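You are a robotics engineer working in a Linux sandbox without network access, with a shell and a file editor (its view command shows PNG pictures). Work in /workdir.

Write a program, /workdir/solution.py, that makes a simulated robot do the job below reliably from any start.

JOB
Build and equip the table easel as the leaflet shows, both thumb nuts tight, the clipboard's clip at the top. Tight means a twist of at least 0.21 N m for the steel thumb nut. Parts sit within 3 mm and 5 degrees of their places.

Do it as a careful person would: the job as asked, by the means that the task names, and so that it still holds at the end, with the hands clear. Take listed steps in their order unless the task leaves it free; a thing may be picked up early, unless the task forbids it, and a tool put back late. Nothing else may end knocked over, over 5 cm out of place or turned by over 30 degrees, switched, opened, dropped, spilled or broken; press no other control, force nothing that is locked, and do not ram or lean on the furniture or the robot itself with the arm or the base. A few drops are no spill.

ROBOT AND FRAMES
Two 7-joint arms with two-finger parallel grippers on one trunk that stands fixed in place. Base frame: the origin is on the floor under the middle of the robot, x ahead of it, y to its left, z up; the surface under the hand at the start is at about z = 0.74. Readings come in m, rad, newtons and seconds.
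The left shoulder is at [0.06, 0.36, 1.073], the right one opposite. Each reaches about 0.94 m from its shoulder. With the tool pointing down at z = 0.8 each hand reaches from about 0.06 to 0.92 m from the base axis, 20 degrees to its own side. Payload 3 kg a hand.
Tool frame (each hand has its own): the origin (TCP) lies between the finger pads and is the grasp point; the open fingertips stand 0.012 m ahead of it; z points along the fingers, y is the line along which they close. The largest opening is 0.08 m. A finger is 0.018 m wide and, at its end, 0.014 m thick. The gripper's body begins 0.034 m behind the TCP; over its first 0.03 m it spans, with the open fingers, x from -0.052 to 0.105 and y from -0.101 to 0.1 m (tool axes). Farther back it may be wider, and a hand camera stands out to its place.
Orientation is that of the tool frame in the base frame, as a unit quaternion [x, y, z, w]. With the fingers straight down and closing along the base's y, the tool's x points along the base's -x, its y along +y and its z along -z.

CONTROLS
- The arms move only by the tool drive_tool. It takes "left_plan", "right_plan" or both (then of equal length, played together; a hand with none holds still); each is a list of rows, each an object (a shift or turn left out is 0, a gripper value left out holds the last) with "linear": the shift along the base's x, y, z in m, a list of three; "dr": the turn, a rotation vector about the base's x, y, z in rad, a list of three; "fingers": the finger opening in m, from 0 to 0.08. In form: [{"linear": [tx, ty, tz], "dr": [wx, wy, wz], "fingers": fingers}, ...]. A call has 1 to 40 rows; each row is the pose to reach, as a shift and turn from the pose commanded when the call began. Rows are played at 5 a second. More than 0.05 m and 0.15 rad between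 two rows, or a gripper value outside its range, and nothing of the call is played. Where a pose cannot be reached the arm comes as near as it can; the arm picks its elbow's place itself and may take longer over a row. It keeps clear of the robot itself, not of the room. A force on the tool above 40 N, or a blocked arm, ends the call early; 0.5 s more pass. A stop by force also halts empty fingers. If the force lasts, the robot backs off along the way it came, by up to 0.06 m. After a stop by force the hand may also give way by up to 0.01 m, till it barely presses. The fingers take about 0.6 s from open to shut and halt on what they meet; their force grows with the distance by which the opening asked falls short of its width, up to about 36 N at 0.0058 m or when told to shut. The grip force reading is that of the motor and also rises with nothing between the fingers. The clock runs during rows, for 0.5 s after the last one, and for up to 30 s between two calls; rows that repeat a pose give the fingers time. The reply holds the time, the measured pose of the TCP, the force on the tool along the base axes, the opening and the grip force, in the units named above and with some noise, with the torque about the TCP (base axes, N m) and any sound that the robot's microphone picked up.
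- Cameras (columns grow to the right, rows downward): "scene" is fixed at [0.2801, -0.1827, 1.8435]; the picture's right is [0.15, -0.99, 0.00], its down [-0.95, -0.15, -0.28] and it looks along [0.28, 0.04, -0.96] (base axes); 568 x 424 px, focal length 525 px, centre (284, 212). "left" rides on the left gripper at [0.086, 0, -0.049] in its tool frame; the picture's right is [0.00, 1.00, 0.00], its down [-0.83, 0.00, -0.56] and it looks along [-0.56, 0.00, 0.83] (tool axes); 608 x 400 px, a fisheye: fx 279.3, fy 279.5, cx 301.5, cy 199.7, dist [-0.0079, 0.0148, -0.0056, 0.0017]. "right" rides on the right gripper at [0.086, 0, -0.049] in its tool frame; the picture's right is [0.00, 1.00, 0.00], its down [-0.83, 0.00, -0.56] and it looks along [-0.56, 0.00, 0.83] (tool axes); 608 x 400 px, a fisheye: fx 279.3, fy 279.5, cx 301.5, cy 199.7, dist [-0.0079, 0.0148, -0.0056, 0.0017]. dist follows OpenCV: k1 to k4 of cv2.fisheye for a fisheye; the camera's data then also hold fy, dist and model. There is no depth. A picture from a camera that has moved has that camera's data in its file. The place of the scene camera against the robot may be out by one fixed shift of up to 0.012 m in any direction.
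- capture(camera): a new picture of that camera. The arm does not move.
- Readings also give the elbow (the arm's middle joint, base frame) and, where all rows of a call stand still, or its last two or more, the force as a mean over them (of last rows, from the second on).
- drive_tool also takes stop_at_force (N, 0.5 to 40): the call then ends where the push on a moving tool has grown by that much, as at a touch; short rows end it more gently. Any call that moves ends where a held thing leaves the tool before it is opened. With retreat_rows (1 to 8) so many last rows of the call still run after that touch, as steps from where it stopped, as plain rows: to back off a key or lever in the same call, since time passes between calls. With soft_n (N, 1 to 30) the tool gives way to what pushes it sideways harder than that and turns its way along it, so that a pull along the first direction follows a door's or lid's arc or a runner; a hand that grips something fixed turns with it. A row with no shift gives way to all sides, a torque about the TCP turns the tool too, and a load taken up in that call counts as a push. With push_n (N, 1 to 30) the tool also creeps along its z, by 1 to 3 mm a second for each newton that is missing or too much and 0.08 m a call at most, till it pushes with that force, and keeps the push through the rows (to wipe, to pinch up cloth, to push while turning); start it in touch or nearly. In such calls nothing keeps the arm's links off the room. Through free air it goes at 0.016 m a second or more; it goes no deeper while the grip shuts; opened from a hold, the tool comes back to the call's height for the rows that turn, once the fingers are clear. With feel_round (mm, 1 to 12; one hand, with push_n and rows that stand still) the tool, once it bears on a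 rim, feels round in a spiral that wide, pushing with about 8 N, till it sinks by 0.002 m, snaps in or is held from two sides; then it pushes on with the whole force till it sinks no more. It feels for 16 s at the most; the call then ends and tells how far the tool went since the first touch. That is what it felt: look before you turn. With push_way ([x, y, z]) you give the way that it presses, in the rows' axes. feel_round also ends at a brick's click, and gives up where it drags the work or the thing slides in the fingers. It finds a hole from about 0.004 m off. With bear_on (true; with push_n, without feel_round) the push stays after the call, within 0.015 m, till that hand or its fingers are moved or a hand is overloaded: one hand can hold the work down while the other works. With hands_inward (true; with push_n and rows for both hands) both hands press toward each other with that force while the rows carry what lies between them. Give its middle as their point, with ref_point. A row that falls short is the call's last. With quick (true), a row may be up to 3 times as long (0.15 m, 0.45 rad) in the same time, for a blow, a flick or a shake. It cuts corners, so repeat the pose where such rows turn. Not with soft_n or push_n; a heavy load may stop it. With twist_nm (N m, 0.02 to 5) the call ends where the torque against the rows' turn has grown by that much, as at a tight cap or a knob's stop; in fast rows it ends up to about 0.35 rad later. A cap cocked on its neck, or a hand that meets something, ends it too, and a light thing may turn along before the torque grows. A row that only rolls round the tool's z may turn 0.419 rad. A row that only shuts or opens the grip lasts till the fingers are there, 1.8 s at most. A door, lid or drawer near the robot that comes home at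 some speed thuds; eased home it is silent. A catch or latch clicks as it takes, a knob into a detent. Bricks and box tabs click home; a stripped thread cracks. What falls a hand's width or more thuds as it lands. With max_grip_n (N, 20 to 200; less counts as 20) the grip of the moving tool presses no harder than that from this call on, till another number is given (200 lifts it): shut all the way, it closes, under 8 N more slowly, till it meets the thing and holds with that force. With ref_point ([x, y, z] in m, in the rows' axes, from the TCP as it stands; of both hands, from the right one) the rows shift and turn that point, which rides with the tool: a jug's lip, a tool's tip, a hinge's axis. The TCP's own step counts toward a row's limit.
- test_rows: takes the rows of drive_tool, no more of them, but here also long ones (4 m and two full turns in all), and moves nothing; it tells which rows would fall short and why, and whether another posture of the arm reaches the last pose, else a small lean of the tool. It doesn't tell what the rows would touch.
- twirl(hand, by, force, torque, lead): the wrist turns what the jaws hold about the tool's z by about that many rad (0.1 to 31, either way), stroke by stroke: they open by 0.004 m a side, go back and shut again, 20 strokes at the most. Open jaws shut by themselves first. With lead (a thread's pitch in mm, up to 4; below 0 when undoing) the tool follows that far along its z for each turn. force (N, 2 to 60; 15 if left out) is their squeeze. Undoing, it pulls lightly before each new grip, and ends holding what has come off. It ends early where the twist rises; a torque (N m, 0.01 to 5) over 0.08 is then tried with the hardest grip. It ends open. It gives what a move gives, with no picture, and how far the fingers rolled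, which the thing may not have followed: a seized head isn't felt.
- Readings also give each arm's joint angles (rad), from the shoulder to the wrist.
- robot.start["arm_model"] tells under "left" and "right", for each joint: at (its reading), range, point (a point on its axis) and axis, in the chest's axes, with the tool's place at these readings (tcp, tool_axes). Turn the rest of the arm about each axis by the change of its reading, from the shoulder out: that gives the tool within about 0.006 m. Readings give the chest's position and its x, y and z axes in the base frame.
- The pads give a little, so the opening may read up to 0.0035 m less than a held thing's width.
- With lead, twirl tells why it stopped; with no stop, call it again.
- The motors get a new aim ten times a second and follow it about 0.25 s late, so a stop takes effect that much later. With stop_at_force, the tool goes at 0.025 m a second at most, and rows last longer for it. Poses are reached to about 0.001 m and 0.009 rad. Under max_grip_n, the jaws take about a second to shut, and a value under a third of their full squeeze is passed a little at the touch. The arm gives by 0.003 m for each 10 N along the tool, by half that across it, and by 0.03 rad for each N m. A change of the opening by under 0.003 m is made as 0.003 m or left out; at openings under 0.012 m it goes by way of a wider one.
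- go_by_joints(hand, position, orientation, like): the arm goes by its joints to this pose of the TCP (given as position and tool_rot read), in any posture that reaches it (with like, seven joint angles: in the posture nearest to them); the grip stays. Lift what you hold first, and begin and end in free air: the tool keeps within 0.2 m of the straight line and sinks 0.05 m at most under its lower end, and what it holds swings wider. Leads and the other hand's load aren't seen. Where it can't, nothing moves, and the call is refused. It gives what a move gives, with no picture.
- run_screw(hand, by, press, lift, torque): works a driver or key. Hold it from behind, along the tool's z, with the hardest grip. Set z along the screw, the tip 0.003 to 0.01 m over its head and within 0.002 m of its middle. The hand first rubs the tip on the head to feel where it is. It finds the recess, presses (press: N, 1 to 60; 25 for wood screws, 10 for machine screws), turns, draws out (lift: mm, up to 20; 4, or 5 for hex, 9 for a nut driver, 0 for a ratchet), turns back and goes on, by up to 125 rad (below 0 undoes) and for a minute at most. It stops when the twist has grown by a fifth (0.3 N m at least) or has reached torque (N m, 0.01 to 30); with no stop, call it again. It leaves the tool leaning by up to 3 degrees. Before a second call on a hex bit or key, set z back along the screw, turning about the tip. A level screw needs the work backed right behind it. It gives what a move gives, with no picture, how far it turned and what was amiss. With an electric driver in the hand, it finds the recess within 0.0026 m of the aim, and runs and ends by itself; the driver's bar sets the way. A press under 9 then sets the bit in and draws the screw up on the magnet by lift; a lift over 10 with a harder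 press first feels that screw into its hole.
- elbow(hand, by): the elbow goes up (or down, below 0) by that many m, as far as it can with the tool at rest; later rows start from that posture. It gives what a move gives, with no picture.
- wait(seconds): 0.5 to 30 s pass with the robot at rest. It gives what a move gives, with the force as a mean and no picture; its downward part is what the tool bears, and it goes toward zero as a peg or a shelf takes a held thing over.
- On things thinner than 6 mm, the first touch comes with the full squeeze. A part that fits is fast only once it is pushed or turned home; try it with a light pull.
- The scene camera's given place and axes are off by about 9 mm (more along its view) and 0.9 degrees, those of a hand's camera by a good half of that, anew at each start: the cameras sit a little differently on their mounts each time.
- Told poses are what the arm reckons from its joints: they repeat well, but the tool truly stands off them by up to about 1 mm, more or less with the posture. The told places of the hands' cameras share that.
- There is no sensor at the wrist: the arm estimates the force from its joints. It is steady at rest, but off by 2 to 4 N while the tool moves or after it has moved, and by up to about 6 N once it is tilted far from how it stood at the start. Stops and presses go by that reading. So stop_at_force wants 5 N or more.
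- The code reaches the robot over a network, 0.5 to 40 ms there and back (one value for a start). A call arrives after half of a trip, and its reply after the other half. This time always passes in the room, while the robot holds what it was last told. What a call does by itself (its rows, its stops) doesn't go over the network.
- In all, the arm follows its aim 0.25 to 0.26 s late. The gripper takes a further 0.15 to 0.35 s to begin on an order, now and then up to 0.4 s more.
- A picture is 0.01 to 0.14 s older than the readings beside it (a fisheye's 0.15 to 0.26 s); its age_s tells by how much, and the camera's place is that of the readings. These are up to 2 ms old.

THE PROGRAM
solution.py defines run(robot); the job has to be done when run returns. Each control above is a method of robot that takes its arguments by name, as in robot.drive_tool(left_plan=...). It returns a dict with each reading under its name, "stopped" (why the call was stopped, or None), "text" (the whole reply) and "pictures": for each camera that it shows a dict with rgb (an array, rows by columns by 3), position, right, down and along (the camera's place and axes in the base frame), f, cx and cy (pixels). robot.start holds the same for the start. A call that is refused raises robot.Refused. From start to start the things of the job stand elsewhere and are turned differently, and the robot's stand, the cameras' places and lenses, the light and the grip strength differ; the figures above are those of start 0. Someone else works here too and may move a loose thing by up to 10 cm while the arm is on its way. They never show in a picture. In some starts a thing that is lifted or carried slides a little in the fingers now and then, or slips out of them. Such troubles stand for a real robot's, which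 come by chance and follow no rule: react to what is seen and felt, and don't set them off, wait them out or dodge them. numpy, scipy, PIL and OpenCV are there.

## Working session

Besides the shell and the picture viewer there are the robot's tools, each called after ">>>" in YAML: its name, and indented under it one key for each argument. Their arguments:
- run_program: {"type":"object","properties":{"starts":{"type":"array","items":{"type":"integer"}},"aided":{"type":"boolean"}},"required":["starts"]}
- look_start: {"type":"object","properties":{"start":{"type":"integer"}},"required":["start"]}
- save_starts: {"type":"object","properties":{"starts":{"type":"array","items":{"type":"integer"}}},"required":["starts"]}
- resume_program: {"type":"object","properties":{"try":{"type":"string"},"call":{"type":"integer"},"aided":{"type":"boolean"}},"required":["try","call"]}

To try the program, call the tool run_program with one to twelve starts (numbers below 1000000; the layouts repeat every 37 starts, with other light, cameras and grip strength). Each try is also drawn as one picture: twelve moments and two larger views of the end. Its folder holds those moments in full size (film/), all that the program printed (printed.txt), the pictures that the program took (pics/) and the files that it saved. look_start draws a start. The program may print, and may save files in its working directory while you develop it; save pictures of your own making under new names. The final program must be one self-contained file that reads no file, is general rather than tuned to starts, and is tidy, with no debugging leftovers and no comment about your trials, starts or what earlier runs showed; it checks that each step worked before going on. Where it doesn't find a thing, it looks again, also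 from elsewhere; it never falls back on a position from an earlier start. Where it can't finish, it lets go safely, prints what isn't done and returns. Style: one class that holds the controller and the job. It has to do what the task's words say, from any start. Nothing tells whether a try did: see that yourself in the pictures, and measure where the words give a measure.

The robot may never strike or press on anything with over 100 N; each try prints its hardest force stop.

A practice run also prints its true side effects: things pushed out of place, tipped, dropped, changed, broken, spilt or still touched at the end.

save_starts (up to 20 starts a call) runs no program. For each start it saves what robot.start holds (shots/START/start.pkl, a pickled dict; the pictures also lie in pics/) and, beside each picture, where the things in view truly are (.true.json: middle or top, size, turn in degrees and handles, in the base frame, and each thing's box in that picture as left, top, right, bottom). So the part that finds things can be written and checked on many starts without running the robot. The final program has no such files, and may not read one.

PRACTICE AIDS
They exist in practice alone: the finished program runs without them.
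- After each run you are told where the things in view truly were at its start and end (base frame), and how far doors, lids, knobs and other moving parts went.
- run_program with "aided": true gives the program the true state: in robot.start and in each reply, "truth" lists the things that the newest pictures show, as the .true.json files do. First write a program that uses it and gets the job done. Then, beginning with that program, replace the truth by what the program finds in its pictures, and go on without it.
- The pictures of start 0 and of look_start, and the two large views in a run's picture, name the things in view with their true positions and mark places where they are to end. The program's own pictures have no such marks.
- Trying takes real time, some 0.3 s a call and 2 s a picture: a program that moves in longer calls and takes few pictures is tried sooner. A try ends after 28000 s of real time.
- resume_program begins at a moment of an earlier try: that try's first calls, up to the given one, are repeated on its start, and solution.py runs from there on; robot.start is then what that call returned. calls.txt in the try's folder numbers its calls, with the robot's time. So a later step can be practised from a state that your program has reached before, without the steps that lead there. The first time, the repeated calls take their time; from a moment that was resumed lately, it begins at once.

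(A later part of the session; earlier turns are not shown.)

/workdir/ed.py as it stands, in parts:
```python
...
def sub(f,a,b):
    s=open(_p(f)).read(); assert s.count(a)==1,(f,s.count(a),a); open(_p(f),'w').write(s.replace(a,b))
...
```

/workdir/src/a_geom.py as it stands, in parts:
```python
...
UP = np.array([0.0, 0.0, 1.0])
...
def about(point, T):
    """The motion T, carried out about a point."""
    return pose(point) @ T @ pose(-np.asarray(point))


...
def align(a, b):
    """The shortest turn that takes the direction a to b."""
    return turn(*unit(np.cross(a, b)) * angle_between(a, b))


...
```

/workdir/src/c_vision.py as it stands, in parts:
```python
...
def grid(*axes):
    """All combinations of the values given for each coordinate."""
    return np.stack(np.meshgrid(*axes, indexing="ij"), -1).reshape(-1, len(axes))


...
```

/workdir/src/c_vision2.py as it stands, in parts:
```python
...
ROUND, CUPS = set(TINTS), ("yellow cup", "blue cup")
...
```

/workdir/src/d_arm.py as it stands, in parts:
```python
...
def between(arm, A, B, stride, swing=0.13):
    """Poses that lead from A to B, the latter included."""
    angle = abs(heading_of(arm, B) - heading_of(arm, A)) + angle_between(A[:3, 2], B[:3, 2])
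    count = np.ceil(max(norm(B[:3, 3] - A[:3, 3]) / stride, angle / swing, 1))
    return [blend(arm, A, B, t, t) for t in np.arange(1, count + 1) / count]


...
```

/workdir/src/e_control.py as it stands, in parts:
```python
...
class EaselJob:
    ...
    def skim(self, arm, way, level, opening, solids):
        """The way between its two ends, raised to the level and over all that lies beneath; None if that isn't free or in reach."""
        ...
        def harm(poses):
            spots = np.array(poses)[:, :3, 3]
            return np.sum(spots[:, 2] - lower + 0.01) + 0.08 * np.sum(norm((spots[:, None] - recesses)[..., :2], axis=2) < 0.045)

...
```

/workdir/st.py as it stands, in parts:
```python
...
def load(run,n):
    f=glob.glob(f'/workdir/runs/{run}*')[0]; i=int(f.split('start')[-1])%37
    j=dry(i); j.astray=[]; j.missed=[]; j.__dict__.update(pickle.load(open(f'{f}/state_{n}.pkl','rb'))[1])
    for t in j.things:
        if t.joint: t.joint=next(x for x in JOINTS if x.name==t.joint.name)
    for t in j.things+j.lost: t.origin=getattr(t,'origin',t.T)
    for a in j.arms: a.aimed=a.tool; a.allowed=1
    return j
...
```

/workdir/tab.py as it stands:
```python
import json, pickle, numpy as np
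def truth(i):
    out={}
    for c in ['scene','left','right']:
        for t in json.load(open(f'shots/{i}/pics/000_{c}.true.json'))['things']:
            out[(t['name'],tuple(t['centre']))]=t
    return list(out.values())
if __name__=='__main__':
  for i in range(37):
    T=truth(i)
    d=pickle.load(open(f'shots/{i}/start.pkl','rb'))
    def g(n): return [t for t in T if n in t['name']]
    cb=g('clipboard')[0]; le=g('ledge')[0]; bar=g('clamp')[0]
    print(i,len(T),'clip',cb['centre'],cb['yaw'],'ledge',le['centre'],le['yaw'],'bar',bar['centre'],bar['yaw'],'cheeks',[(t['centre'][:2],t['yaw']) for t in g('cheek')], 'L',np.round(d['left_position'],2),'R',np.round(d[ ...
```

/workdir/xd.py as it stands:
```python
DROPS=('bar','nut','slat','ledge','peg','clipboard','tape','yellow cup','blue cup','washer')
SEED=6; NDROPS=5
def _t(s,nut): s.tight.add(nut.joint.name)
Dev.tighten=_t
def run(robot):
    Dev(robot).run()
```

```bash
cd /workdir && cat src/e_control.py
```

```text
# ---------------------------------------------------------------- the robot and its job

class EaselJob:
    """Drives the robot, keeps track of the parts and builds the easel.

    A step that fails raises RuntimeError with the reason.
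    """

    def __init__(self, robot):
        self.robot = robot
        start = robot.start
        self.arms = []
        for name, side in (("left", 1), ("right", -1)):
            shoulder = start["chest position"] + np.array(start["arm_model"][name]["point"][0]) @ start["chest axes"]
            self.arms.append(Record(name=name, side=side, shoulder=shoulder, load=None, parked=False, allowed=1))
        self.stand = self.plate = None
        self.things, self.lost, self.doubted, self.tight = [], [], [], set()
        self.searched, self.astray, self.restored, self.missed = [], [], [], []
        self.ready = self.checked = False
        self.note(start)
        for arm in self.arms:
            arm.aimed, arm.mount = arm.tool, inv(arm.tool) @ make_view(start["pictures"][arm.name]).T

    # ------------------------------------------------------------ moving

    def note(self, reply):
        for arm in self.arms:
            rotation = Rotation.from_quat(reply[arm.name + "_tool_rot"]).as_matrix()
            arm.tool = pose(reply[arm.name + "_position"], rotation)
            arm.opening = reply[arm.name + "_gripper_width"]
            arm.force = np.array(reply[arm.name + "_wrist_force"])
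            arm.moment = np.array(reply[arm.name + "_moment"])
            arm.joints = np.array(reply[arm.name + "_joint angles"])
            if arm.load:
                arm.load.T = arm.tool @ arm.load.in_hand
        if "thud" in reply.get("heard", ""):
            self.doubt_all()
        return reply

    def stuck(self, reason):
        """The error for a step for which there is no plan.  The next try may take the arms nearer to their limits."""
        for arm in self.arms:
            arm.allowed = 1.16
        return RuntimeError(reason)

    def drive(self, arm, poses, fingers=None, **options):
        """Plays the poses as rows.  Gives the reason if the arm was stopped.

        Rows count from the pose last commanded.  The readings scatter about that, so they correct it only a little at a time.
        """
        arm.parked = False
        while poses:
            rows = []
            for T in poses[:40]:
                rotation = untwist(T @ inv(arm.aimed))[3:]
                if norm(rotation) > 2.9:
                    break
                rows.append({"linear": (T - arm.aimed)[:3, 3].tolist(), "dr": rotation.tolist()})
            if fingers is not None:
                rows[0]["fingers"] = float(np.clip(fingers, 0, OPEN))
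            reply = self.note(self.robot.drive_tool(**{arm.name + "_plan": rows}, **options))
            last, poses, fingers = poses[len(rows) - 1], poses[len(rows):], None
            lag = untwist(inv(last) @ arm.tool)
            cut_short = reply["stopped"] or "push_n" in options or norm(lag[:3]) > 2.5 * MM
            arm.aimed = last if poses and not reply["stopped"] else arm.tool if cut_short else last @ twist(lag / 4)
            if arm.load and ("left the tool" in str(reply["stopped"]) or arm.opening < arm.load.width - 4 * MM):
                thing, arm.load = arm.load, None
                self.forget(thing)
                self.go(arm, shift(z=0.03) @ arm.tool, stride=0.01, fingers=thing.width + 0.01)
                raise RuntimeError(f"the {thing.kind} slipped out of the fingers")
            if reply["stopped"]:
                return reply["stopped"]
            if any("out of reach" in key for key in reply):
                return "out of reach"
        return None

    def go(self, arm, *goals, stride=0.04, rest=2, **options):
        """Goes through the goals in straight lines and comes to rest."""
        poses, start = [], arm.tool
        for goal in goals:
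            poses += between(arm, start, goal, stride) + [goal]
            start = goal
        return self.drive(arm, poses + [start] * (rest - 1), **options)

    def set_fingers(self, arm, opening, **options):
        self.drive(arm, [arm.aimed] * 3, opening, **options)

    def solids(self, *without):
        """All that stands in the way, but for the things named and those in the hands."""
        skip = {id(thing) for thing in (*without, *(arm.load for arm in self.arms))}
        placed = [s for thing in self.things if id(thing) not in skip for s in moved(thing.T, SHAPES[thing.kind].solids)]
        return moved(self.stand, STAND.solids + ROOM) + moved(self.plate, PLATE.solids) + placed

    def gap(self, arm, T, opening, solids, limit=0.015):
        """What the hand and its load have to spare at a pose, up to a limit."""
        room = leeway(arm, T, opening, solids, limit)
        return min(room, distance(arm.load.kind, T @ arm.load.in_hand, solids, limit)) if arm.load else room

    def skim(self, arm, way, level, opening, solids):
        """The way between its two ends, raised to the level and over all that lies beneath; None if that isn't free or in reach."""
        flat, heights = [shift(z=-T[2, 3]) @ T for T in way], []

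        def in_reach(efforts):
            able = np.isfinite(np.r_[strain(arm, way[0]), efforts])
            return len(able) == 1 or able[able.argmax():].all()

        if not in_reach(np.min([strain(arm, shift(z=level + rise) @ np.array(flat)) for rise in (0, 0.05, 0.1)], 0)[2:-2]):
            return None
        ends = [(T, max(self.gap(arm, T, opening, solids) - 0.5 * MM, 1.5 * MM)) for T in (way[0], way[-1])]

        def apart(T, end):
            return norm((T - end)[:3, 3]) + 0.1 * norm(untwist(T @ inv(end))[3:])

        def free(T, margin):
            return self.gap(arm, T, opening, solids) >= min(margin, *(room + 0.1 * apart(T, end) for end, room in ends))

        for T in flat:
            low, high = level, level if free(shift(z=level) @ T, 13 * MM) else level + 0.192
            while high - low > 4 * MM:
                middle = (low + high) / 2
                low, high = (low, middle) if free(shift(z=middle) @ T, 13 * MM) else (middle, high)
            heights.append(high + (SAG.get(arm.load.kind, 0) if arm.load else 0))
        heights[0], heights[-1] = max(heights[0], way[0][2, 3]), max(heights[-1], way[-1][2, 3])
        steps_apart = np.abs(np.subtract.outer(*[np.arange(len(way))] * 2))
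        heights = np.max(np.array(heights) - 0.018 * np.maximum(steps_apart - 1, 0), 1)
        heights = np.minimum(np.maximum.accumulate(heights), np.maximum.accumulate(heights[::-1])[::-1])
        corners = [way[0]] + [shift(z=z) @ T for z, T in zip(heights, flat)] + [way[-1]]
        dense = [T for A, B in zip(corners, corners[1:]) if apart(A, B) > 1e-6 for T in between(arm, A, B, 0.012, 0.065)]
        inner = [T for T in dense if min(apart(T, end) for end, _ in ends) > 0.02]
        if in_reach([strain(arm, T) for T in inner]) and all(free(T, 3 * MM) for T in inner):
            return dense or [way[-1]]
        return None

    def route(self, arm, goal, opening):
        """A free way to the goal: for an empty hand well above the table, for a load where a fall would do least harm."""
        solids, start = self.solids(), arm.tool
        lower, higher = sorted((start[2, 3], goal[2, 3]))
        span, halfway = norm((goal - start)[:2, 3]), (start + goal)[:3, 3] / 2
        levels = [lower] if arm.load else [max(higher, min(self.stand[2, 3] + 0.1, higher + 0.2 * span)), lower]
        recesses = apply(self.plate, np.array([joint.seat[:3, 3] for joint in JOINTS if joint.kind in CUPS]))
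        detours = [apply(inv(self.stand), halfway + share * np.cross(UP, (goal - start)[:3, 3])) for share in (0.3, -0.3, 0.55, -0.55)]
        detours = apply(self.stand, np.clip(detours, (-0.17, -0.43, -1), (0.1, 0.36, 1)))

        def harm(poses):
            spots = np.array(poses)[:, :3, 3]
            return np.sum(spots[:, 2] - lower + 0.01) + 0.08 * np.sum(norm((spots[:, None] - recesses)[..., :2], axis=2) < 0.045)

        for rise, back, swerve, level in grid((0, 0.05), (0, 0.04, 0.1, 0.2), (0, 0.5, -0.5), levels):
            via = halfway + back * unit((arm.shoulder - halfway) * (1, 1, 0))
            choices, found = [(via, share) for share in ((0.5, 0.9, 0.1) if arm.load and not swerve else (0.5,))], []
            if arm.load and not back and not swerve and span > 0.15 and lower < self.stand[2, 3] + 0.12:
                choices += [(detour, 0.5) for detour in detours]
            for spot, share in choices:
                middle = pose(spot, (turn(z=swerve) @ blend(arm, start, goal, 0.5, share))[:3, :3])
                way = [start] + between(arm, start, middle, 0.012, 0.065) + between(arm, middle, goal, 0.012, 0.065)
                found.append(self.skim(arm, way, level + rise, opening, solids))
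            if any(found):
                return min(filter(None, found), key=harm)
        self.missed.append(goal)
        raise self.stuck(f"the {arm.name} hand has no free way")

    def travel(self, arm, goal, fingers=None):
        """Takes a hand to a pose round all that is known, once the other hand is out of its way."""
        for other in self.arms:
            if not other.parked and (other is not arm or abs(arm.joints[2]) > 1.4 and not arm.load):
                self.park(other)
        self.follow(arm, goal, fingers)

    def follow(self, arm, goal, fingers=None):
        """Goes along a free way, the slower the less room there is, as the arm cuts corners."""
        opening, solids = max(fingers or 0, arm.opening), self.solids()
        poses = [arm.tool] + self.route(arm, goal, opening)
        strides = [max(6 * MM, self.gap(arm, T, opening, solids, 0.025 if arm.load else 0.045)) for T in poses]
        stopped = self.drive(arm, paced(poses, strides) + [goal] * 3, fingers)
        if stopped:
            passed = poses[:np.argmin([norm(T - arm.tool) for T in poses]) + 1]
            self.go(arm, passed[-5:][0], stride=0.01)
            raise RuntimeError(f"the {arm.name} hand didn't arrive: {stopped}")

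    def park(self, arm):
        """Takes a hand aside.  There its elbow, which drifts as the arm works, is set upright again."""
        aside = tool_pose((0.62, 0.53 * arm.side, 0.98), -UP, 0)
        self.follow(arm, aside)
        if abs(arm.joints[2]) > 0.4 and not arm.load:
            with contextlib.suppress(self.robot.Refused):
                self.note(self.robot.go_by_joints(hand=arm.name, position=aside[:3, 3].tolist(), orientation=[0, 1, 0, 0],
                                                  like=[0.3 * arm.side, 0.25, 0, 2.0, 0, 0.9, 0.3 * arm.side]))
                arm.aimed = arm.tool
        arm.parked = True

    # ------------------------------------------------------------ looking

    def look(self, arm):
        view = make_view(self.robot.capture(camera=arm.name)["pictures"][arm.name])
        view.tool, view.T = arm.tool, arm.tool @ arm.mount
        view.blinds = moved(arm.tool, finger_solids(arm.opening) + [PALM])
        return view

    def viewpoint(self, arms, target, distance, steep=0.7, unlike=()):
        """An arm and a pose from which its camera sees the target, from above rather, and not along the ways given."""
        solids, options = self.solids(), []
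        for arm in arms:
            ray = arm.mount[:3, 2] + 0.15 * arm.mount[:3, 1]
            turns = np.array([turn(z=heading) @ turn(y=lean) @ DOWN for heading, lean in grid(np.arange(0, 360, 30), steps(36, 12)) * DEG])
            ways = turns[:, :3, :3] @ unit(ray)
            turns[:, :3, 3] = target - distance * ways - turns[:, :3, :3] @ arm.mount[:3, 3]
            cost = 2 * strain(arm, turns) + steep * np.arccos(-ways[:, 2].clip(-1, 1)) + np.arccos(-turns[:, 2, 2].clip(-1, 1))
            cost += 0.05 * norm(turns - arm.tool, axis=(1, 2)) + 0.3 * arm.parked + 3 * bool(arm.load) + self.failures_at(turns)
            cost += sum(4 * np.maximum(0.7 - norm(ways - way, axis=1), 0) for way in unlike)
            options += [(c, arm, T) for c, T in zip(cost, turns) if np.isfinite(c)]
        for _, arm, T in sorted(options, key=lambda option: option[0]):
            blocked = hidden((T @ arm.mount)[:3, 3], target[None], [s for s in solids if clearance(target[None], [s]) > 3 * MM], 0)
            if not blocked[0] and self.gap(arm, T, OPEN, solids) > 8 * MM:
                return arm, T
        return None

    def look_at(self, target, distance, arms=None, **wishes):
        """A new view of the target; it comes from farther away if need be."""
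        for extra in (0, 0.05, 0.12, 0.2):
            found = self.viewpoint(arms or self.arms, np.asarray(target), distance + extra, **wishes)
            if found:
                arm, T = found
                self.travel(arm, T, None if arm.load else OPEN)
                return self.look(arm)
        raise self.stuck("a place is out of the cameras' reach")

    def find_kit(self):
        """Finds the plate from above, then the cameras' true places on the hands."""
        kit = joined((np.eye(4), PLATE), *((T, SHAPES[kind]) for kind, T in RACKED))
        racked = kit.solids[len(PLATE.solids):]
        for x, y in ((0.46, 0.2), (0.54, 0.3), (0.42, 0.14)):
            views = []
            for arm in self.arms:
                self.go(arm, tool_pose((x, y * arm.side, 1.06), -UP, -0.25 * arm.side), rest=3, fingers=OPEN)
            for arm in self.arms:
                views.append(self.look(arm))
                self.find_fingertips(arm, views[-1])
            guess = plate_guess(views, 0.765)
            poses = search(views, kit, [guess @ turn(z=a) for a in steps(12, 1.5) * DEG], grid(*[steps(0.06, 0.005)] * 2, [0]), width=2)
            found = best_fit(views, kit, poses, (15, 15, 10, 0.3, 0.3, 2), reaches=(6, 4, 3, 2))
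            if found.support > 0.45:
                break
        else:
            raise RuntimeError("the kit wasn't found")
        self.stand = self.plate = levelled(found.T)
        self.things = [Record(kind=kind, T=self.stand @ T, seat=None, joint=None) for kind, T in RACKED + [("leaflet", place(140, -70))]]
        results, seen = [], []
        for arm, view in zip(self.arms, views):
            target = apply(self.plate, (-0.02, 0.04 * arm.side - 0.04, 0))
            shown = [view]
            for _ in range(2):
                shown.append(self.look_at(target, 0.24, [arm], unlike=[v.T[:3, 2] for v in shown[1:]]))
            results.append(calibrate(shown, self.plate, moved(self.plate, racked)))
            if results[-1].support < 0.6:
                raise RuntimeError(f"the {arm.name} camera couldn't be calibrated")
            arm.mount = results[-1].mount
            seen += shown
        change = levelled((results[0].T + results[1].T) / 2) @ inv(self.stand)
        self.stand = self.plate = change @ self.stand
        for thing in self.things:
            self.lay(thing, change @ thing.T)
        poses = [self.stand @ place(170, -70, 0, yaw) for yaw in steps(9, 1.5)]
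        poses = search(seen, LEAFLET, poses, grid(steps(0.06, 0.004), steps(0.18, 0.004), [0]), self.solids(self.things[-1]), width=2)
        found = best_fit(seen, LEAFLET, poses, (10, 10, 0.5, 0.1, 0.3, 2), self.solids(self.things[-1]), (6, 4, 3, 2))
        if found.support > 0.5:
            self.things[-1].T = found.T
        self.ready = True

    def find_fingertips(self, arm, view):
        """Shifts the camera on its mount so that the fingertips are where it sees them."""
        bare = Record(**{**vars(view), "blinds": []})
        poses = search([bare], FINGERTIPS, [arm.tool], grid(*[steps(0.021, 0.0015)] * 3), width=2)
        found = best_fit([bare], FINGERTIPS, poses, (3, 3, 3, 0.01, 0.01, 0.5))
        if found.support > 0.6:
            arm.mount = inv(found.T) @ view.T
            view.T = arm.tool @ arm.mount

    # ------------------------------------------------------------ finding loose parts

    def missing(self):
        wanted = [joint.kind for joint in JOINTS]
        return {kind for kind in wanted if wanted.count(kind) > sum(thing.kind == kind for thing in self.things)}

    def forget(self, thing):
        self.things = [other for other in self.things if other is not thing]
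        self.doubted = [other for other in self.doubted if other is not thing]
        self.lost.append(thing)
        if thing.joint:
            self.tight.discard(thing.joint.name)

    def lay(self, thing, T):
        """Notes where a loose thing lies; on the plate it rides along.  A tilted round one gets a level y axis."""
        if thing.kind in ROUND and abs(T[2, 2]) < 0.99:
            T = T @ turn(z=np.arctan2(T[2, 1], T[2, 0]))
        seat = inv(self.plate) @ T
        rides = clearance(apply(seat, middle_of(thing.kind))[None] * (1, 1, 0), PLATE.solids[:1]) < MM
        thing.T, thing.origin, thing.seat, thing.joint = T, T, seat if rides else None, None

    def adopt(self, kind, found, views):
        """Takes a fit for a missing part if it is sure or if a closer look bears it out."""
        def fits_in(T):
            others = [s for thing in self.things for s in moved(thing.T, SHAPES[thing.kind].solids)]
            middle = apply(T, middle_of(kind))
            return clearance(middle[None], others) > 2 * MM and clearance(middle[None], self.solids()) > -2 * MM

        if kind not in self.missing() or found.support < 0.55 or not fits_in(found.T):
            return
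        spot = apply(found.T, middle_of(kind))
        views = showing(views, spot, self.solids())
        ways = [unit(spot - view.T[:3, 3]) for view in views]
        spread = max((angle_between(a, b) for a in ways for b in ways), default=0)
        if found.support < 0.88 or found.count < 30 or spread < 0.3 or found.T[2, 2] < 0.995:
            closer = []
            for _ in range(2):
                closer.append(self.look_at(spot, 0.16 if kind in ROUND else 0.22, unlike=[view.T[:3, 2] for view in closer]))
                found = (identify(kind, spot, closer, self.solids(), span=8 * MM) if kind in ROUND
                         else fit(closer, SHAPES[kind], found.T, (4, 4, 4, 5, 5, 3), self.solids(), (6, 4, 3, 2, 1.5)))
                self.trace("closer " + kind, closer[0], SHAPES[kind], found, found.T, self.solids())
                if found.support < 0.55:
                    return
            if found.support < (0.64 if found.count > 80 else 0.7) or found.count < 36 or not fits_in(found.T):
                return
        self.trace("found", kind, mm(inv(self.stand) @ found.T), round(found.support, 2), round(found.count))
        self.things.append(Record(kind=kind))
        self.lay(self.things[-1], found.T)

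    def spot_parts(self, views):
        """Adds the missing parts that the views show: first those that stand upright."""
        for thing in self.lost:
            if thing.kind in self.missing() - ROUND:
                near = sorted(views, key=lambda view: norm((view.T - thing.T)[:3, 3]))[:2]
                for found in trace_long_part(thing, near, self.solids())[:4]:
                    self.adopt(thing.kind, found, near)
        for may_tilt, least in ((False, 0.8), (True, 0.55)):
            solids, tried, fits = self.solids(), [], []
            patches = [patch for view in views for patch in strange_patches(view, solids, self.missing() & ROUND)]

            def close(patch, others, reach=15 * MM):
                return sum(other.kind == patch.kind and norm(other.spot - patch.spot) < reach for other in others)

            for patch in sorted(patches, key=lambda patch: patch.odds - 0.2 * close(patch, patches) + 0.5 * close(patch, self.searched)):
                if close(patch, tried, np.inf) < 14 and not close(patch, tried, 8 * MM):
                    tried.append(patch)
                    fits.append((patch.kind, identify(patch.kind, patch.spot, showing(views, patch.spot, solids), solids, may_tilt)))
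            self.searched += tried * may_tilt
            for kind, found in sorted(fits, key=lambda item: -item[1].support * item[1].count / (item[1].count + 4))[:14]:
                if found.support > least and found.count > 12:
                    self.adopt(kind, found, views)

    def find_missing(self):
        """Looks where lost parts were last, then again and whether the plate has been pushed, then over the whole mat and beyond it."""
        last = [apply(thing.T, middle_of(thing.kind)) for thing in self.lost]
        front = [(-120, -200), (-160, 0), (-150, 200), (-140, 400), (20, 277), (30, -230), (-150, -350)]
        wider = [(120, 420), (-120, 520), (100, 180), (-30, 0), (-210, 100), (-210, -100), (130, -200), (-120, -520), (60, -480)]
        for targets, distance in ((last, 0.2), (last, 0.28), (front, 0.26), (wider, 0.26), (front, 0.2)):
            views = []
            for target in targets if self.missing() else []:
                target = target if len(target) == 3 else apply(self.stand, np.array([*target, MAT]) * MM)
                target = np.r_[target[:2], max(self.stand[2, 3] + MAT * MM, floor_under(target, self.solids()))]
                views.append(self.look_at(target, distance))
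            if views and distance == 0.28:
                with contextlib.suppress(RuntimeError):
                    self.measure_easel(views[0], 0.1)
                self.astray = []
            if views:
                self.spot_parts(views)
        if self.missing():
            raise RuntimeError("not found: " + ", ".join(sorted(self.missing())))
        self.lost, self.searched = [], []
```

```bash
cd /workdir && cat src/h_job.py && cat src/d_arm.py && cat r132.py
```

```text
    # ------------------------------------------------------------ the job

    def is_done(self, joint):
        return bool(self.mounted(joint.name)) and (joint.kind != "nut" or joint.name in self.tight)

    def hampers(self, thing, seat):
        """Whether a loose thing lies on the plate where it is in the way of another of its kind, or would be shut in by it."""
        if thing.seat is None:
            return False
        return thing.kind not in ROUND or norm((thing.T - seat)[:2, 3]) < 0.035 or not self.plan(thing, thing.T)

    def advance(self, joint):
        """Takes the next step toward a joint: the joint itself, or whatever it needs first."""
        while self.doubted and not any(arm.load for arm in self.arms):
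            thing = self.doubted.pop()
            self.verify(thing, thing.joint, [])
        self.find_missing()
        things, seat = self.loose(joint.kind) or self.mounted(joint.name), self.seat_of(joint)
        things = [thing for thing in things if self.hampers(thing, seat)] or things
        holder = next((arm for arm in self.arms if arm.load), None)

        def servable():
            return self.fitting(things[0], self.seat_of(joint), self.seat_of(joint), without=things + self.mounted(joint.name))

        def direct():
            return [plan for plan in (self.fitting(thing, self.seat_of(joint)) for thing in things) if plan]

        if holder:
            held = holder.load
            held.tries += 1
            plan = held.kind == joint.kind and held.tries < 3 and not self.doubted and self.fitting(held, seat)
            return self.mount(joint, plan) if plan else self.put_away(held) if held.tries < 5 else self.let_down(holder)
        for thing in self.loose(joint.kind):
            if norm((thing.T - seat)[:3, 3]) < 8 * MM and self.misfit(thing, joint) < 0.8:
                return self.verify(thing, joint, [])
        for thing in self.things if joint.hosts and joint.kind != "clipboard" else []:
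            if thing.kind == "clipboard" and thing.seat is not None:
                return self.put_away(thing)
        allowed = {"slat": 2 * MM, CUPS[0]: 3 * MM}.get(joint.kind, np.inf)
        if self.plate_offset(self.stand) > allowed and self.restored.count(joint.kind) < 2:
            self.restored.append(joint.kind)
            return self.restore_plate()
        if self.rescue(joint):
            return None
        if joint.kind in ("bar", "washer", "nut") and self.overreach(joint, self.plate) > 0.705 or not servable():
            return self.bring_in_reach(joint, servable)
        if self.mounted(joint.name):
            return self.tighten(self.mounted(joint.name)[0])
        plans = direct()
        if plans:
            return self.mount(joint, min(plans, key=lambda plan: plan.cost))
        grippable = [thing for thing in things if self.plan(thing, thing.T)]
        if any(thing.kind not in ROUND and thing.T[2, 2] < 0.7 and self.turn_up(thing, seat) or self.relay(thing, seat)
               for thing in grippable):
            return None
        if any(self.unblock(thing) for thing in things if not any(thing is other for other in grippable)):
            return None
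        if not grippable and self.plate_offset(self.stand) > 0.02:
            return self.restore_plate()
        arms = [arm for arm in self.arms if any(self.plan(thing, thing.T, arms=[arm]) for thing in grippable)]
        return self.bring_in_reach(joint, direct, arms)

    def put_away(self, thing, on_plate=True):
        """Sets a thing down anywhere free."""
        if not self.shelve(thing, self.arms, lambda spot: True, on_plate=on_plate):
            raise self.stuck(f"there is no place for the {thing.kind}")

    def recover(self):
        """After a failed step: notes what has left the fingers, draws the hands back and looks for the plate if it has gone."""
        for arm in self.arms:
            if not arm.parked:
                self.drive(arm, [arm.aimed] * 3)
                if arm.load:
                    try:
                        self.measure_load(arm, self.look(arm))
                    except RuntimeError:
                        self.put_away(arm.load)
                cramped = self.gap(arm, arm.tool, arm.opening, self.solids()) < 4 * MM
                if (self.astray or cramped) and (arm.tool - self.stand)[2, 3] < 0.17:
                    self.go(arm, shift(z=0.07 if self.astray else 0.03) @ arm.tool, stride=8 * MM)
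        if self.astray:
            self.measure_easel(self.look_at(apply(self.plate, (0, -0.04, 0)), 0.3, unlike=self.astray[1:]), 0.1)

    def persist(self, step, finished, patience=14):
        """Repeats a step till it has done its work, recovering from each failure."""
        failures = 0
        for _ in range(5 * patience):
            if finished():
                return
            try:
                if failures:
                    self.recover()
                step()
                for arm in self.arms:
                    arm.allowed = 1
            except (RuntimeError, self.robot.Refused) as trouble:
                print("trouble:", trouble)
                failures += 1
                if failures >= patience:
                    break
        raise RuntimeError("a step failed too often")

    def inspect(self):
        """Looks at the finished easel and checks the parts that lie in the open."""
        views = []
        for target in ((0.02, -0.13, 0.03), (-0.02, 0.02, 0.08)):
            views.insert(0, self.look_at(apply(self.plate, target), 0.22, unlike=[view.T[:3, 2] for view in views]))
            self.measure_easel(views[0])
        for thing in self.mounted():
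            if thing.kind in ("peg", "clipboard", "tape", *CUPS):
                self.verify(thing, thing.joint, showing(views, apply(thing.T, middle_of(thing.kind)), self.solids(thing)))
        self.checked = True

    def next_joint(self):
        return next((joint for joint in JOINTS if not self.is_done(joint)), None)

    def finish(self):
        """Lets go of whatever is held and takes both hands away."""
        for arm in self.arms:
            for step in (self.recover, lambda: arm.load and self.put_away(arm.load), lambda: arm.load and self.let_down(arm),
                         lambda: self.park(arm)):
                try:
                    step()
                except (RuntimeError, self.robot.Refused) as trouble:
                    print("trouble:", trouble)

    def run(self):
        try:
            self.persist(self.find_kit, lambda: self.ready, 3)
            for _ in range(len(JOINTS) + 16):
                joint = self.next_joint()
                if joint:
                    self.persist(lambda: self.advance(joint), lambda: self.next_joint() is not joint)
                    self.trace("DONE", joint.name)
                else:
                    self.persist(self.inspect, lambda: self.checked or self.next_joint(), 3)
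        except (RuntimeError, self.robot.Refused) as trouble:
            print("giving up:", trouble)
        if self.ready:
            self.finish()
        undone = [joint.name for joint in JOINTS if not self.is_done(joint)]
        print("not done: " + ", ".join(undone) if undone else "The easel is built and equipped.")


def run(robot):
    EaselJob(robot).run()
# ---------------------------------------------------------------- arms and hands

DOWN = pose(rotation=np.diag([-1.0, 1.0, -1.0]))
OPEN = 0.08
TIP = 12.3
CAMERA = (0.086, 0, -0.049)


def box_skin(xs, ys, zs, pitch):
    """Points on the faces of a box given in millimetres."""
    points = grid(*(np.linspace(a, b, int(np.ceil((b - a) / pitch)) + 1) for a, b in (xs, ys, zs)))
    return points[np.any((points == points.min(0)) | (points == points.max(0)), 1)] * MM


def fingertip_shape():
    """The outlines of the black pads of the open hand."""
    lines = [((8.7, 49.4, -4), (8.7, 49.25, 9), (0, -1, 0)), ((8.7, 42.5, 9.9), (8.7, 48.5, 9.9), (0, 0, -1)),
             ((7, 48.2, -5.5), (-7, 48.2, -5.5), (0, -1, 0)), ((-8.7, 40.5, -5.2), (-8.7, 47.5, -5.4), (0, 0, 1)),
             ((-8.7, 39.9, -5), (-8.7, 39.9, 0.5), (0, 1, 0))]
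    edges = np.vstack([line(a, b, 1.2, dark) for a, b, dark in lines])
    return shape([], [edges, edges * [*np.tile([1, -1, 1], 3), -1]])


FINGERTIPS = fingertip_shape()
PALM = hull(np.vstack([grid((-20, 20), (-101, 101), [-34]), grid((-28, 28), (-103, 103), (-48, -100))]) * MM)
# A hand's body, wrist and camera with the room that the other hand leaves round them.
HAND_ROOM = [box((-46, 46), (-118, 118), (-115, -22)), box((-64, 117), (-29, 29), (-90, -26)), cylinder(70, (-300, -90))]
BODY_SKIN = np.vstack([box_skin((-20, 20), (-101, 101), (-48, -34), 7), box_skin((-31, 31), (-103, 103), (-100, -48), 9),
                       box_skin((-52, -28), (-17, 17), (-75, -40), 8), box_skin((30, 105), (-20, 20), (-78, -34), 8),
                       *(ring_points(52, z, 24) for z in range(-200, -99, 14))])
FINGER_SKIN = np.vstack([box_skin((-9, 9), (0, 14), (-6, 9), 3.6), box_skin((-10, 10), (8, 20), (-15, -8), 5),
                         box_skin((-10.5, 10.5), (12, 26.5), (-34, -17), 5.5)])
TIP_SKIN = grid(np.linspace(-8.7, 8.7, 5), np.linspace(0, 13, 5), [TIP]) * MM
BALL = unit(grid(*[steps(2, 1)] * 3)[np.abs(grid(*[steps(2, 1)] * 3)).max(1) == 2])


def both_fingers(points, opening):
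    points = points + (0, opening / 2, 0)
    return np.vstack([points, points * (1, -1, 1)])


def finger_solids(opening):
    tip = grid((-9, 9), (0, 14), (-6.5, TIP))
    shank = np.vstack([grid((-9, 9), (6, 14), [-5]), grid((-10.5, 10.5), (12, 26.5), (-24, -35))])
    return [hull(half) for corners in (tip, shank) for half in np.split(both_fingers(corners * MM, opening), 2)]


def posture(arm, T):
    """How an arm with its elbow up stands for a tool pose, or for an array of them."""
    def across(v, axis):
        return unit(v - axis * np.sum(v * axis, -1, keepdims=True))

    upper, lower = 0.3266, 0.3928
    axis = T[..., :3, 2]
    flange = T[..., :3, 3] - 0.207 * axis - arm.shoulder
    outward = across(flange * (1, 1, 0), axis)
    for _ in range(5):
        wrist = flange - 0.088 * outward
        stretch = norm(wrist, axis=-1, keepdims=True)
        dip = 0.212 + np.arccos(np.clip((stretch ** 2 + lower ** 2 - upper ** 2) / (2 * stretch * lower), -1, 1))
        forearm = unit(wrist) * np.cos(dip) - across(UP, unit(wrist)) * np.sin(dip)
        outward = unit(outward + 2 * across(forearm, axis))
    roll = arm.side * np.arctan2(np.sum(np.cross(outward, T[..., :3, 0]) * axis, -1), -np.sum(outward * T[..., :3, 0], -1))
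    swivel = np.sum(unit(np.cross(UP, wrist)) * np.cross(outward, axis), -1)
    return Record(wrist=wrist + arm.shoulder, forearm=forearm, stretch=stretch[..., 0], roll=wrap(roll + 0.785),
                  bend=np.arccos(np.sum(forearm * axis, -1)), swivel=np.arccos(np.clip(swivel, -1, 1)))


def strain(arm, T):
    """How near a tool pose takes the arm to its limits: nil well inside them, infinite beyond the share that is allowed."""
    p = posture(arm, T)
    shares = np.array([(p.stretch - 0.66) / 0.05, (0.55 - p.bend) / 0.3, (np.abs(p.roll) - 2.0) / 0.6,
                       (p.swivel - 0.9) / 0.7, (0.36 - p.stretch) / 0.08, (-arm.side * T[..., 1, 3] - 0.15) / 0.18])
    return np.where(shares.max(0) > arm.allowed, np.inf, np.sum(np.maximum(shares, 0) ** 2, 0))


def arm_skin(arm, T):
    """Points on the hand's body, the wrist and the forearm's end."""
    p = posture(arm, T)
    return np.vstack([apply(T, BODY_SKIN)] + [p.wrist - back * p.forearm + 0.075 * BALL for back in (0, 0.07, 0.14)])


def leeway(arm, T, opening, solids, limit=11 * MM):
    """What the hand has to spare from the solids, beyond the least that it needs; below zero it would touch."""
    if clearance(apply(T, both_fingers(TIP_SKIN, opening)), solids, MM) < 0.2 * MM:
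        return -1.0
    fingers = clearance(apply(T, both_fingers(FINGER_SKIN, opening)), solids, limit + 1.2 * MM) - 1.2 * MM
    return fingers if fingers < 0 else min(fingers, clearance(arm_skin(arm, T), solids, limit + 3 * MM) - 3 * MM)


def tool_pose(position, axis, heading):
    """The tool pointing along an axis; with the heading nil its camera is on the robot's side."""
    return pose(position) @ align(-UP, axis) @ turn(z=heading) @ DOWN


def heading_of(arm, T):
    """A pose's heading, counted so that the wrist turns between any two headings without meeting its stop."""
    heading = yaw_of(align(T[:3, 2], -UP) @ T @ DOWN)
    return heading + 2 * np.pi * np.round((radial(arm, T[:3, 3]) + arm.side * (posture(arm, T).roll - 0.785) - heading) / (2 * np.pi))


def radial(arm, point):
    return np.arctan2(point[1] - arm.shoulder[1], point[0] - arm.shoulder[0])


def blend(arm, A, B, share, turn_share):
    """The pose a share of the way from A to B, turned by another share; a cup in the hand tilts no more than it must."""
    a, b = heading_of(arm, A), heading_of(arm, B)
    mean = A + turn_share * (B - A)
    T = tool_pose((A + share * (B - A))[:3, 3], unit(mean[:3, 2]), a + turn_share * (b - a))
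    if arm.load and arm.load.kind in CUPS:
        T = about(T[:3, 3], align((T @ arm.load.in_hand)[:3, 2], unit((mean @ arm.load.in_hand)[:3, 2]))) @ T
    return T


def between(arm, A, B, stride, swing=0.13):
    """Poses that lead from A to B, the latter included."""
    angle = abs(heading_of(arm, B) - heading_of(arm, A)) + angle_between(A[:3, 2], B[:3, 2])
    count = np.ceil(max(norm(B[:3, 3] - A[:3, 3]) / stride, angle / swing, 1))
    return [blend(arm, A, B, t, t) for t in np.arange(1, count + 1) / count]


def paced(poses, strides):
    """Rows along the poses, each no longer than the stride that is given for its place."""
    moves = np.array([untwist(inv(A) @ B) for A, B in zip(poses, poses[1:])])
    lengths, angles = norm(moves[:, :3], axis=1), norm(moves[:, 3:], axis=1)
    durations = np.maximum((lengths + 0.1 * angles) / np.minimum(strides[1:], strides[:-1]), angles / 0.13)
    times = np.r_[0, np.cumsum(durations + 1e-6)]
    places = np.interp(np.linspace(0, times[-1], int(times[-1]) + 2)[1:-1], times, np.arange(len(poses)))
    return [poses[int(p)] @ twist(moves[int(p)] * (p % 1)) for p in places] + poses[-1:]
from st import *
cases=[(-121,-85),(-128,-30),(-122,100),(-150,0),(-150,60),(-150,170)]
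for dx,yaw in cases[int(sys.argv[1])::2]:
    j=dry(21); j.missed=[]; j.astray=[]
    for jt in JOINTS[:2]:
        t=[t for t in j.things if t.kind=='cheek' and not t.joint][0]; t.joint=jt; t.seat=jt.seat
    j.set_plate(j.plate); peg=j.loose('peg')[0]
    j.lay(peg,resting('peg',turn(z=(yaw+180)*DEG)@turn(y=90*DEG),apply(j.stand,(dx*MM,-0.1,0)),j.stand[2,3]+MAT*MM))
    t=time.time(); o=j.route
    def route(arm,goal,opening):
        try: return o(arm,goal,opening)
        except RuntimeError:
            S=j.solids()
            for T in (arm.tool,goal): p=posture(arm,T); print('   ',arm.name,bool(arm.load),mm(inv(j.stand)@T)[:3],T[:3,2],T[:3,0],f'st {p.stretch:.3f} b {p.bend:.2f} r {p.roll:.2f} sw {p.swivel:.2f} gap {1000*j.gap(arm,T,opening,S):.1f}')
            raise
    j.route=route
    def step():
        j.find_missing()
        j.advance(JOINTS[2])
    try: j.persist(step,lambda: not j.lost and not any(a.load for a in j.arms) and all(p.T[2,2]>0.9 for p in j.loose('peg')),6)
    except RuntimeError as e: print(e)
    print(dx,yaw,j.log,round(time.time()-t),flush=True)
```

```bash
cd /workdir && cp -r src /tmp/src_before25 && cat > e25.py <<'EOF'
from ed import *
sub('src/e_control.py', '''        for rise, back, swerve, level in grid((0, 0.05), (0, 0.04, 0.1, 0.2), (0, 0.5, -0.5), levels):
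''', '''        for resort, back, swerve, level in grid(range(3), (0, 0.04, 0.1, 0.2), (0, 0.5, -0.5), levels):
''')
sub('src/e_control.py', '''                way = [start] + between(arm, start, middle, 0.012, 0.065) + between(arm, middle, goal, 0.012, 0.065)
                found.append(self.skim(arm, way, level + rise, opening, solids))
''', '''                if resort == 1 and not (arm.load and arm.load.kind in CUPS):
                    middle = about(spot, align(middle[:3, 2], -UP)) @ middle
                way = [start] + between(arm, start, middle, 0.012, 0.065) + between(arm, middle, goal, 0.012, 0.065)
                found.append(self.skim(arm, way, level + 0.05 * (resort == 2), opening, solids))
''')
sub('src/e_control.py', '''        """A free way to the goal: for an empty hand well above the table, for a load where a fall would do least harm."""
''', '''        """A free way to the goal: for an empty hand well above the table, for a load where a fall would do least harm.

        Failing that, the first resort is a way with the hand upright at its middle, the second a higher one.
        """
''')
EOF
cat ed.py; python e25.py && python build.py devfoot.py xd.py >/dev/null 2>&1; cat st.py | head -30; cat build.py | head -60
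```

```text
def _p(f): return '/workdir/src/'+f+('' if f.endswith('.py') else '.py')
def sub(f,a,b):
    s=open(_p(f)).read(); assert s.count(a)==1,(f,s.count(a),a); open(_p(f),'w').write(s.replace(a,b))
def swap(f,start,end,new):
    s=open(_p(f)).read(); a=s.index(start); b=s.index(end,a+1) if end else len(s)
    open(_p(f),'w').write(s[:a]+new+s[b:])
import sys; _a=sys.argv; sys.argv=_a[:1]
from dry import *
sys.argv=_a
def load(run,n):
    f=glob.glob(f'/workdir/runs/{run}*')[0]; i=int(f.split('start')[-1])%37
    j=dry(i); j.astray=[]; j.missed=[]; j.__dict__.update(pickle.load(open(f'{f}/state_{n}.pkl','rb'))[1])
    for t in j.things:
        if t.joint: t.joint=next(x for x in JOINTS if x.name==t.joint.name)
    for t in j.things+j.lost: t.origin=getattr(t,'origin',t.T)
    for a in j.arms: a.aimed=a.tool; a.allowed=1
    return j
def why(j,w,P,table=None,every=False):
    for a in j.arms:
        S=j.solids(w)+moved(P,SHAPES[w.kind].solids); seen=0
        for i,g in enumerate(table or GRIPS[w.kind]):
            T=P@g.T; p=posture(a,T)
            if T[2,2]<-0.43 and abs(T[2,1])<0.4 and (j.jaws_for(a,T,g.width,S) or every) and p.stretch<0.75 and seen<14:
                seen+=1; print(' ',a.name,i,'axis',T[:3,2],'cam',T[:3,0],'in part',g.T[:3,2],'strain',strain(a,T).round(2),'st %.3f bend %.2f roll %.2f sw %.2f'%(p.stretch,p.bend,p.roll,p.swivel),j.jaws_for(a,T,g.width,S),'lee %.1f'%(1000*leeway(a,T,g.width+4*MM,S)))
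import sys,glob,base64
fs=sorted(glob.glob('/workdir/src/*.py')); src=''
for f in fs:
    t=open(f).read().rstrip()+'\n'
    src+=t if not src else ('\n' if t.startswith('    ') else '\n\n')+t
if len(sys.argv)==1:
    src=src.replace('    def trace(self, *items):\n        pass\n\n','')
    src=''.join(l for l in src.splitlines(True) if not l.lstrip().startswith('self.trace('))
    assert 'trace(' not in src.replace('trace_long',''), 'trace left'
for f in sys.argv[1:]:
    if f.endswith('.pkl'): src+='\nSTATE=%r\n'%base64.b64encode(open(f,'rb').read()).decode()
    else: src+=open(f).read()
open('/workdir/solution.py','w').write(src); compile(src,'solution.py','exec'); print(src.count('\n'),'lines')Traceback (most recent call last):
  File "/workdir/e25.py", line 2, in <module>
    sub('src/e_control.py', '''        for rise, back, swerve, level in grid((0, 0.05), (0, 0.04, 0.1, 0.2), (0, 0.5, -0.5), levels):
    ~~~^^^^^^^^^^^^^^^^^^^^^^^^^^^^^^^^^^^^^^^^^^^^^^^^^^^^^^^^^^^^^^^^^^^^^^^^^^^^^^^^^^^^^^^^^^^^^^^^^^^^^^^^^^^^^^^^^^^^^^^^^^^^^^
    ''', '''        for resort, back, swerve, level in grid(range(3), (0, 0.04, 0.1, 0.2), (0, 0.5, -0.5), levels):
    ^^^^^^^^^^^^^^^^^^^^^^^^^^^^^^^^^^^^^^^^^^^^^^^^^^^^^^^^^^^^^^^^^^^^^^^^^^^^^^^^^^^^^^^^^^^^^^^^^^^^^^^^^^^^^^^
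    ''')
    ^^^^
  File "/workdir/ed.py", line 3, in sub
    s=open(_p(f)).read(); assert s.count(a)==1,(f,s.count(a),a); open(_p(f),'w').write(s.replace(a,b))
      ~~~~^^^^^^^
FileNotFoundError: [Errno 2] No such file or directory: '/workdir/src/src/e_control.py'
```

```bash
cd /workdir && sed -i "s#src/e_control.py#e_control#" e25.py && python e25.py && head -20 dry.py && cmp solution.py final_v2.py; (timeout 500 python r132.py 0 > /tmp/r132_0.txt 2>&1 &) ; timeout 500 python r132.py 1 > /tmp/r132_1.txt 2>&1; sleep 20; cat /tmp/r132_0.txt /tmp/r132_1.txt | cut -c1-260
```

```text
import sys,traceback
from fake import *
VERB='-v' in sys.argv
class Dry(EaselJob):
    def drive(s,arm,poses,fingers=None,**o):
        arm.joints=np.zeros(7)
        arm.parked=False
        for A,B in zip([arm.tool]+poses,poses):
            if norm((A-B)[:3,3])>0.0501 or norm(untwist(A@inv(B))[3:])>0.1501: s.log.append(f'BIGROW {sys._getframe(1).f_code.co_name} {mm(inv(A)@B)}')
        st=max(posture(arm,T).stretch for T in poses)
        if st>0.714: s.log.append(f'REACH {st:.3f} {sys._getframe(2).f_code.co_name}')
        s.t+=len(poses)*0.2+0.6; arm.aimed=arm.tool=poses[-1]
        if fingers is not None: arm.opening=fingers or s.expect
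        if arm.load: arm.load.T=arm.tool@arm.load.in_hand
    def grasp(s,plan): s.expect=plan.grip.width; s.log.append(f'{plan.thing.kind[:4]}:{plan.arm.name[0]}') if VERB else 0; r=super().grasp(plan); s.expect=0; return r
    def check_place(s,thing,arm): s.lay(thing,thing.T)
    def look(s,arm): return Record(T=arm.tool@arm.mount,tool=arm.tool)
    def measure_easel(s,*a): s.set_plate(s.plate)
    def persist(s,a,b,c=2): super().persist(a,b,c+2)
    def measure_load(s,*a,**k): pass
-121 -85 ['drag peg r [-25.  60.]', 'drag peg r [-20.   0.]', 'shelve peg r [-185  -20   -9] tilt [-127.    0.  127.]', 'shelve peg up r [-148 -425    0]'] 44
-122 100 ['drag peg r [-25.  60.]', 'drag peg r [-14.  14.]', 'drag peg r [-20.   0.]', 'shelve peg r [-199 -258   -9] tilt [ 69.  69. -69.]', 'shelve peg up r [-148 -425    0]'] 63
-128 -30 ['shelve peg r [-101  -89    7] tilt [ 69.  69. -69.]', 'shelve peg up r [-148 -425    0]'] 33
-150 0 ['drag peg r [ 0. 20.]', 'shelve peg l [-199 -236  -16]'] 32
-150 170 ['drag peg r [ 0. 20.]', 'shelve peg r [-197 -454   -9] tilt [ 35.  85. -35.]', 'shelve peg up r [-148 -425    0]'] 41
```

```bash
cd /workdir && head -12 fake.py; cat /tmp/r132_0.txt /tmp/r132_1.txt | cut -c1-260; pgrep -fa r132; timeout 300 python r136.py 2>&1 | tail -12 | cut -c1-240
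```

```text
import glob,time,pickle
exec(compile('\n\n'.join(open(f).read().rstrip()+'\n' for f in sorted(glob.glob('/workdir/src/*.py'))),'all','exec'))
from tab import truth
np.set_printoptions(precision=2,suppress=True,linewidth=200)
def mm(T): return np.r_[T[:3,3]*1000, untwist(T)[3:]/DEG].round(1)
NAMES={'washer':'washer','nut':'nut','peg':'peg','tape':'tape','yellow':'yellow cup','blue':'blue cup'}
def fake(i):
    st=pickle.load(open(f'/workdir/shots/{i}/start.pkl','rb'))
    j=EaselJob(Record(start=st)); T=truth(i); le=[t for t in T if 'ledge' in t['name']][0]
    j.stand=j.plate=pose(np.array(le['centre'])-[.105,.277,.008])
    j.things=[Record(kind=k,T=j.stand@A,seat=None, joint=None) for k,A in RACKED+[('leaflet',place(165,-70))]]
    for t in T:
-121 -85 ['drag peg r [-25.  60.]', 'drag peg r [-20.   0.]', 'shelve peg r [-185  -20   -9] tilt [-127.    0.  127.]', 'shelve peg up r [-148 -425    0]'] 44
-122 100 ['drag peg r [-25.  60.]', 'drag peg r [-14.  14.]', 'drag peg r [-20.   0.]', 'shelve peg r [-199 -258   -9] tilt [ 69.  69. -69.]', 'shelve peg up r [-148 -425    0]'] 63
-150 60 ['shelve peg r [-185  -20   -9] tilt [-127.    0.  127.]', 'shelve peg up r [-148 -425    0]'] 26
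-128 -30 ['shelve peg r [-101  -89    7] tilt [ 69.  69. -69.]', 'shelve peg up r [-148 -425    0]'] 33
-150 0 ['drag peg r [ 0. 20.]', 'shelve peg l [-199 -236  -16]'] 32
-150 170 ['drag peg r [ 0. 20.]', 'shelve peg r [-197 -454   -9] tilt [ 35.  85. -35.]', 'shelve peg up r [-148 -425    0]'] 41
[ 597.  -179.6  777.3  -10.6  -18.8   10.8] [ 0.34 -0.15 -0.93] [-0.93 -0.21 -0.3 ] [ 613.3 -180.   747.1    0.   -52.     0. ]
(np.float64(0.07144579560163963), 0, 13) [ 0.   0.  21.7 -4.7 35.8 14.5]
[ 614.8 -179.5  764.8    0.2  -54.9    0.2]
0.4753161516064589 0.2600017819898757 1.9589323050354164 1.1404050671937669 1.0523811163254622 0.009454461575216566
route to [ 656.6 -176.4  786.7   14.1   34.1  -43.5] [-0.42  0.42 -0.81] [-0.57  0.57  0.59] 0.0 1.4217791564079905 0.0076469864663511215
['shelve nut r [-168  -49  -16]']
```

```bash
cd /workdir && python build.py && python lint.py; awk 'length>140{print FILENAME": "FNR": "length}' solution.py; cp solution.py cand_v3.py; cp final_v2.py solution.py; (timeout 560 python dry.py 9 > /tmp/d9.txt 2>&1 &); timeout 560 python dry.py 21 > /tmp/d21.txt 2>&1; sleep 15; cat /tmp/d9.txt /tmp/d21.txt | cut -c1-900; pgrep -fa dry.py
```

```text
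2408 lines
unused top ['run']
unused methods []
unknown self. set()
unused put_away {'spot'}
9 [675. -77.]
The easel is built and equipped.
   t=950 cpu=207 shelve nut l [-172  -73  -13] tilt [ 0. 24.  0.]
21 [825.  23.]
The easel is built and equipped.
   t=1297 cpu=235 PLATE [-80. -30.  40.]; shelve peg r [-199 -104  -16]; shelve washer l [-97  45   0]; shelve nut l [-94  96   0]; by r [ -40 -164    4] 0.18; PLATE [-120.   15.   60.]; shelve washer r [-148   50    0]; shelve tape l [-143  228  -16]; by r [ 10 -70  57] 0.051; shelve washer r [-158  -33    0]; PLATE [0. 0. 0.]; by l [10 70 57] 0.077; drag slat l [-20.   0.]; drag ledge l [-79.   0.]; PLATE [-35.  -55.   -2.5]; by r [ -40 -164    5] 0.066; shelve tape l [-179   48  -16]; PLATE [0. 0. 0.]; by r [ -40 -164    5] 0.066; shelve yellow cup l [-169   46  -16]; shelve blue cup l [-169   46  -16]
```

```bash
cd /workdir && cp cand_v3.py solution.py && cp cand_v3.py final_v3.py && rm -rf src_bak14 && cp -r src src_bak14 && cmp solution.py final_v3.py
```

```text
(no output)
```

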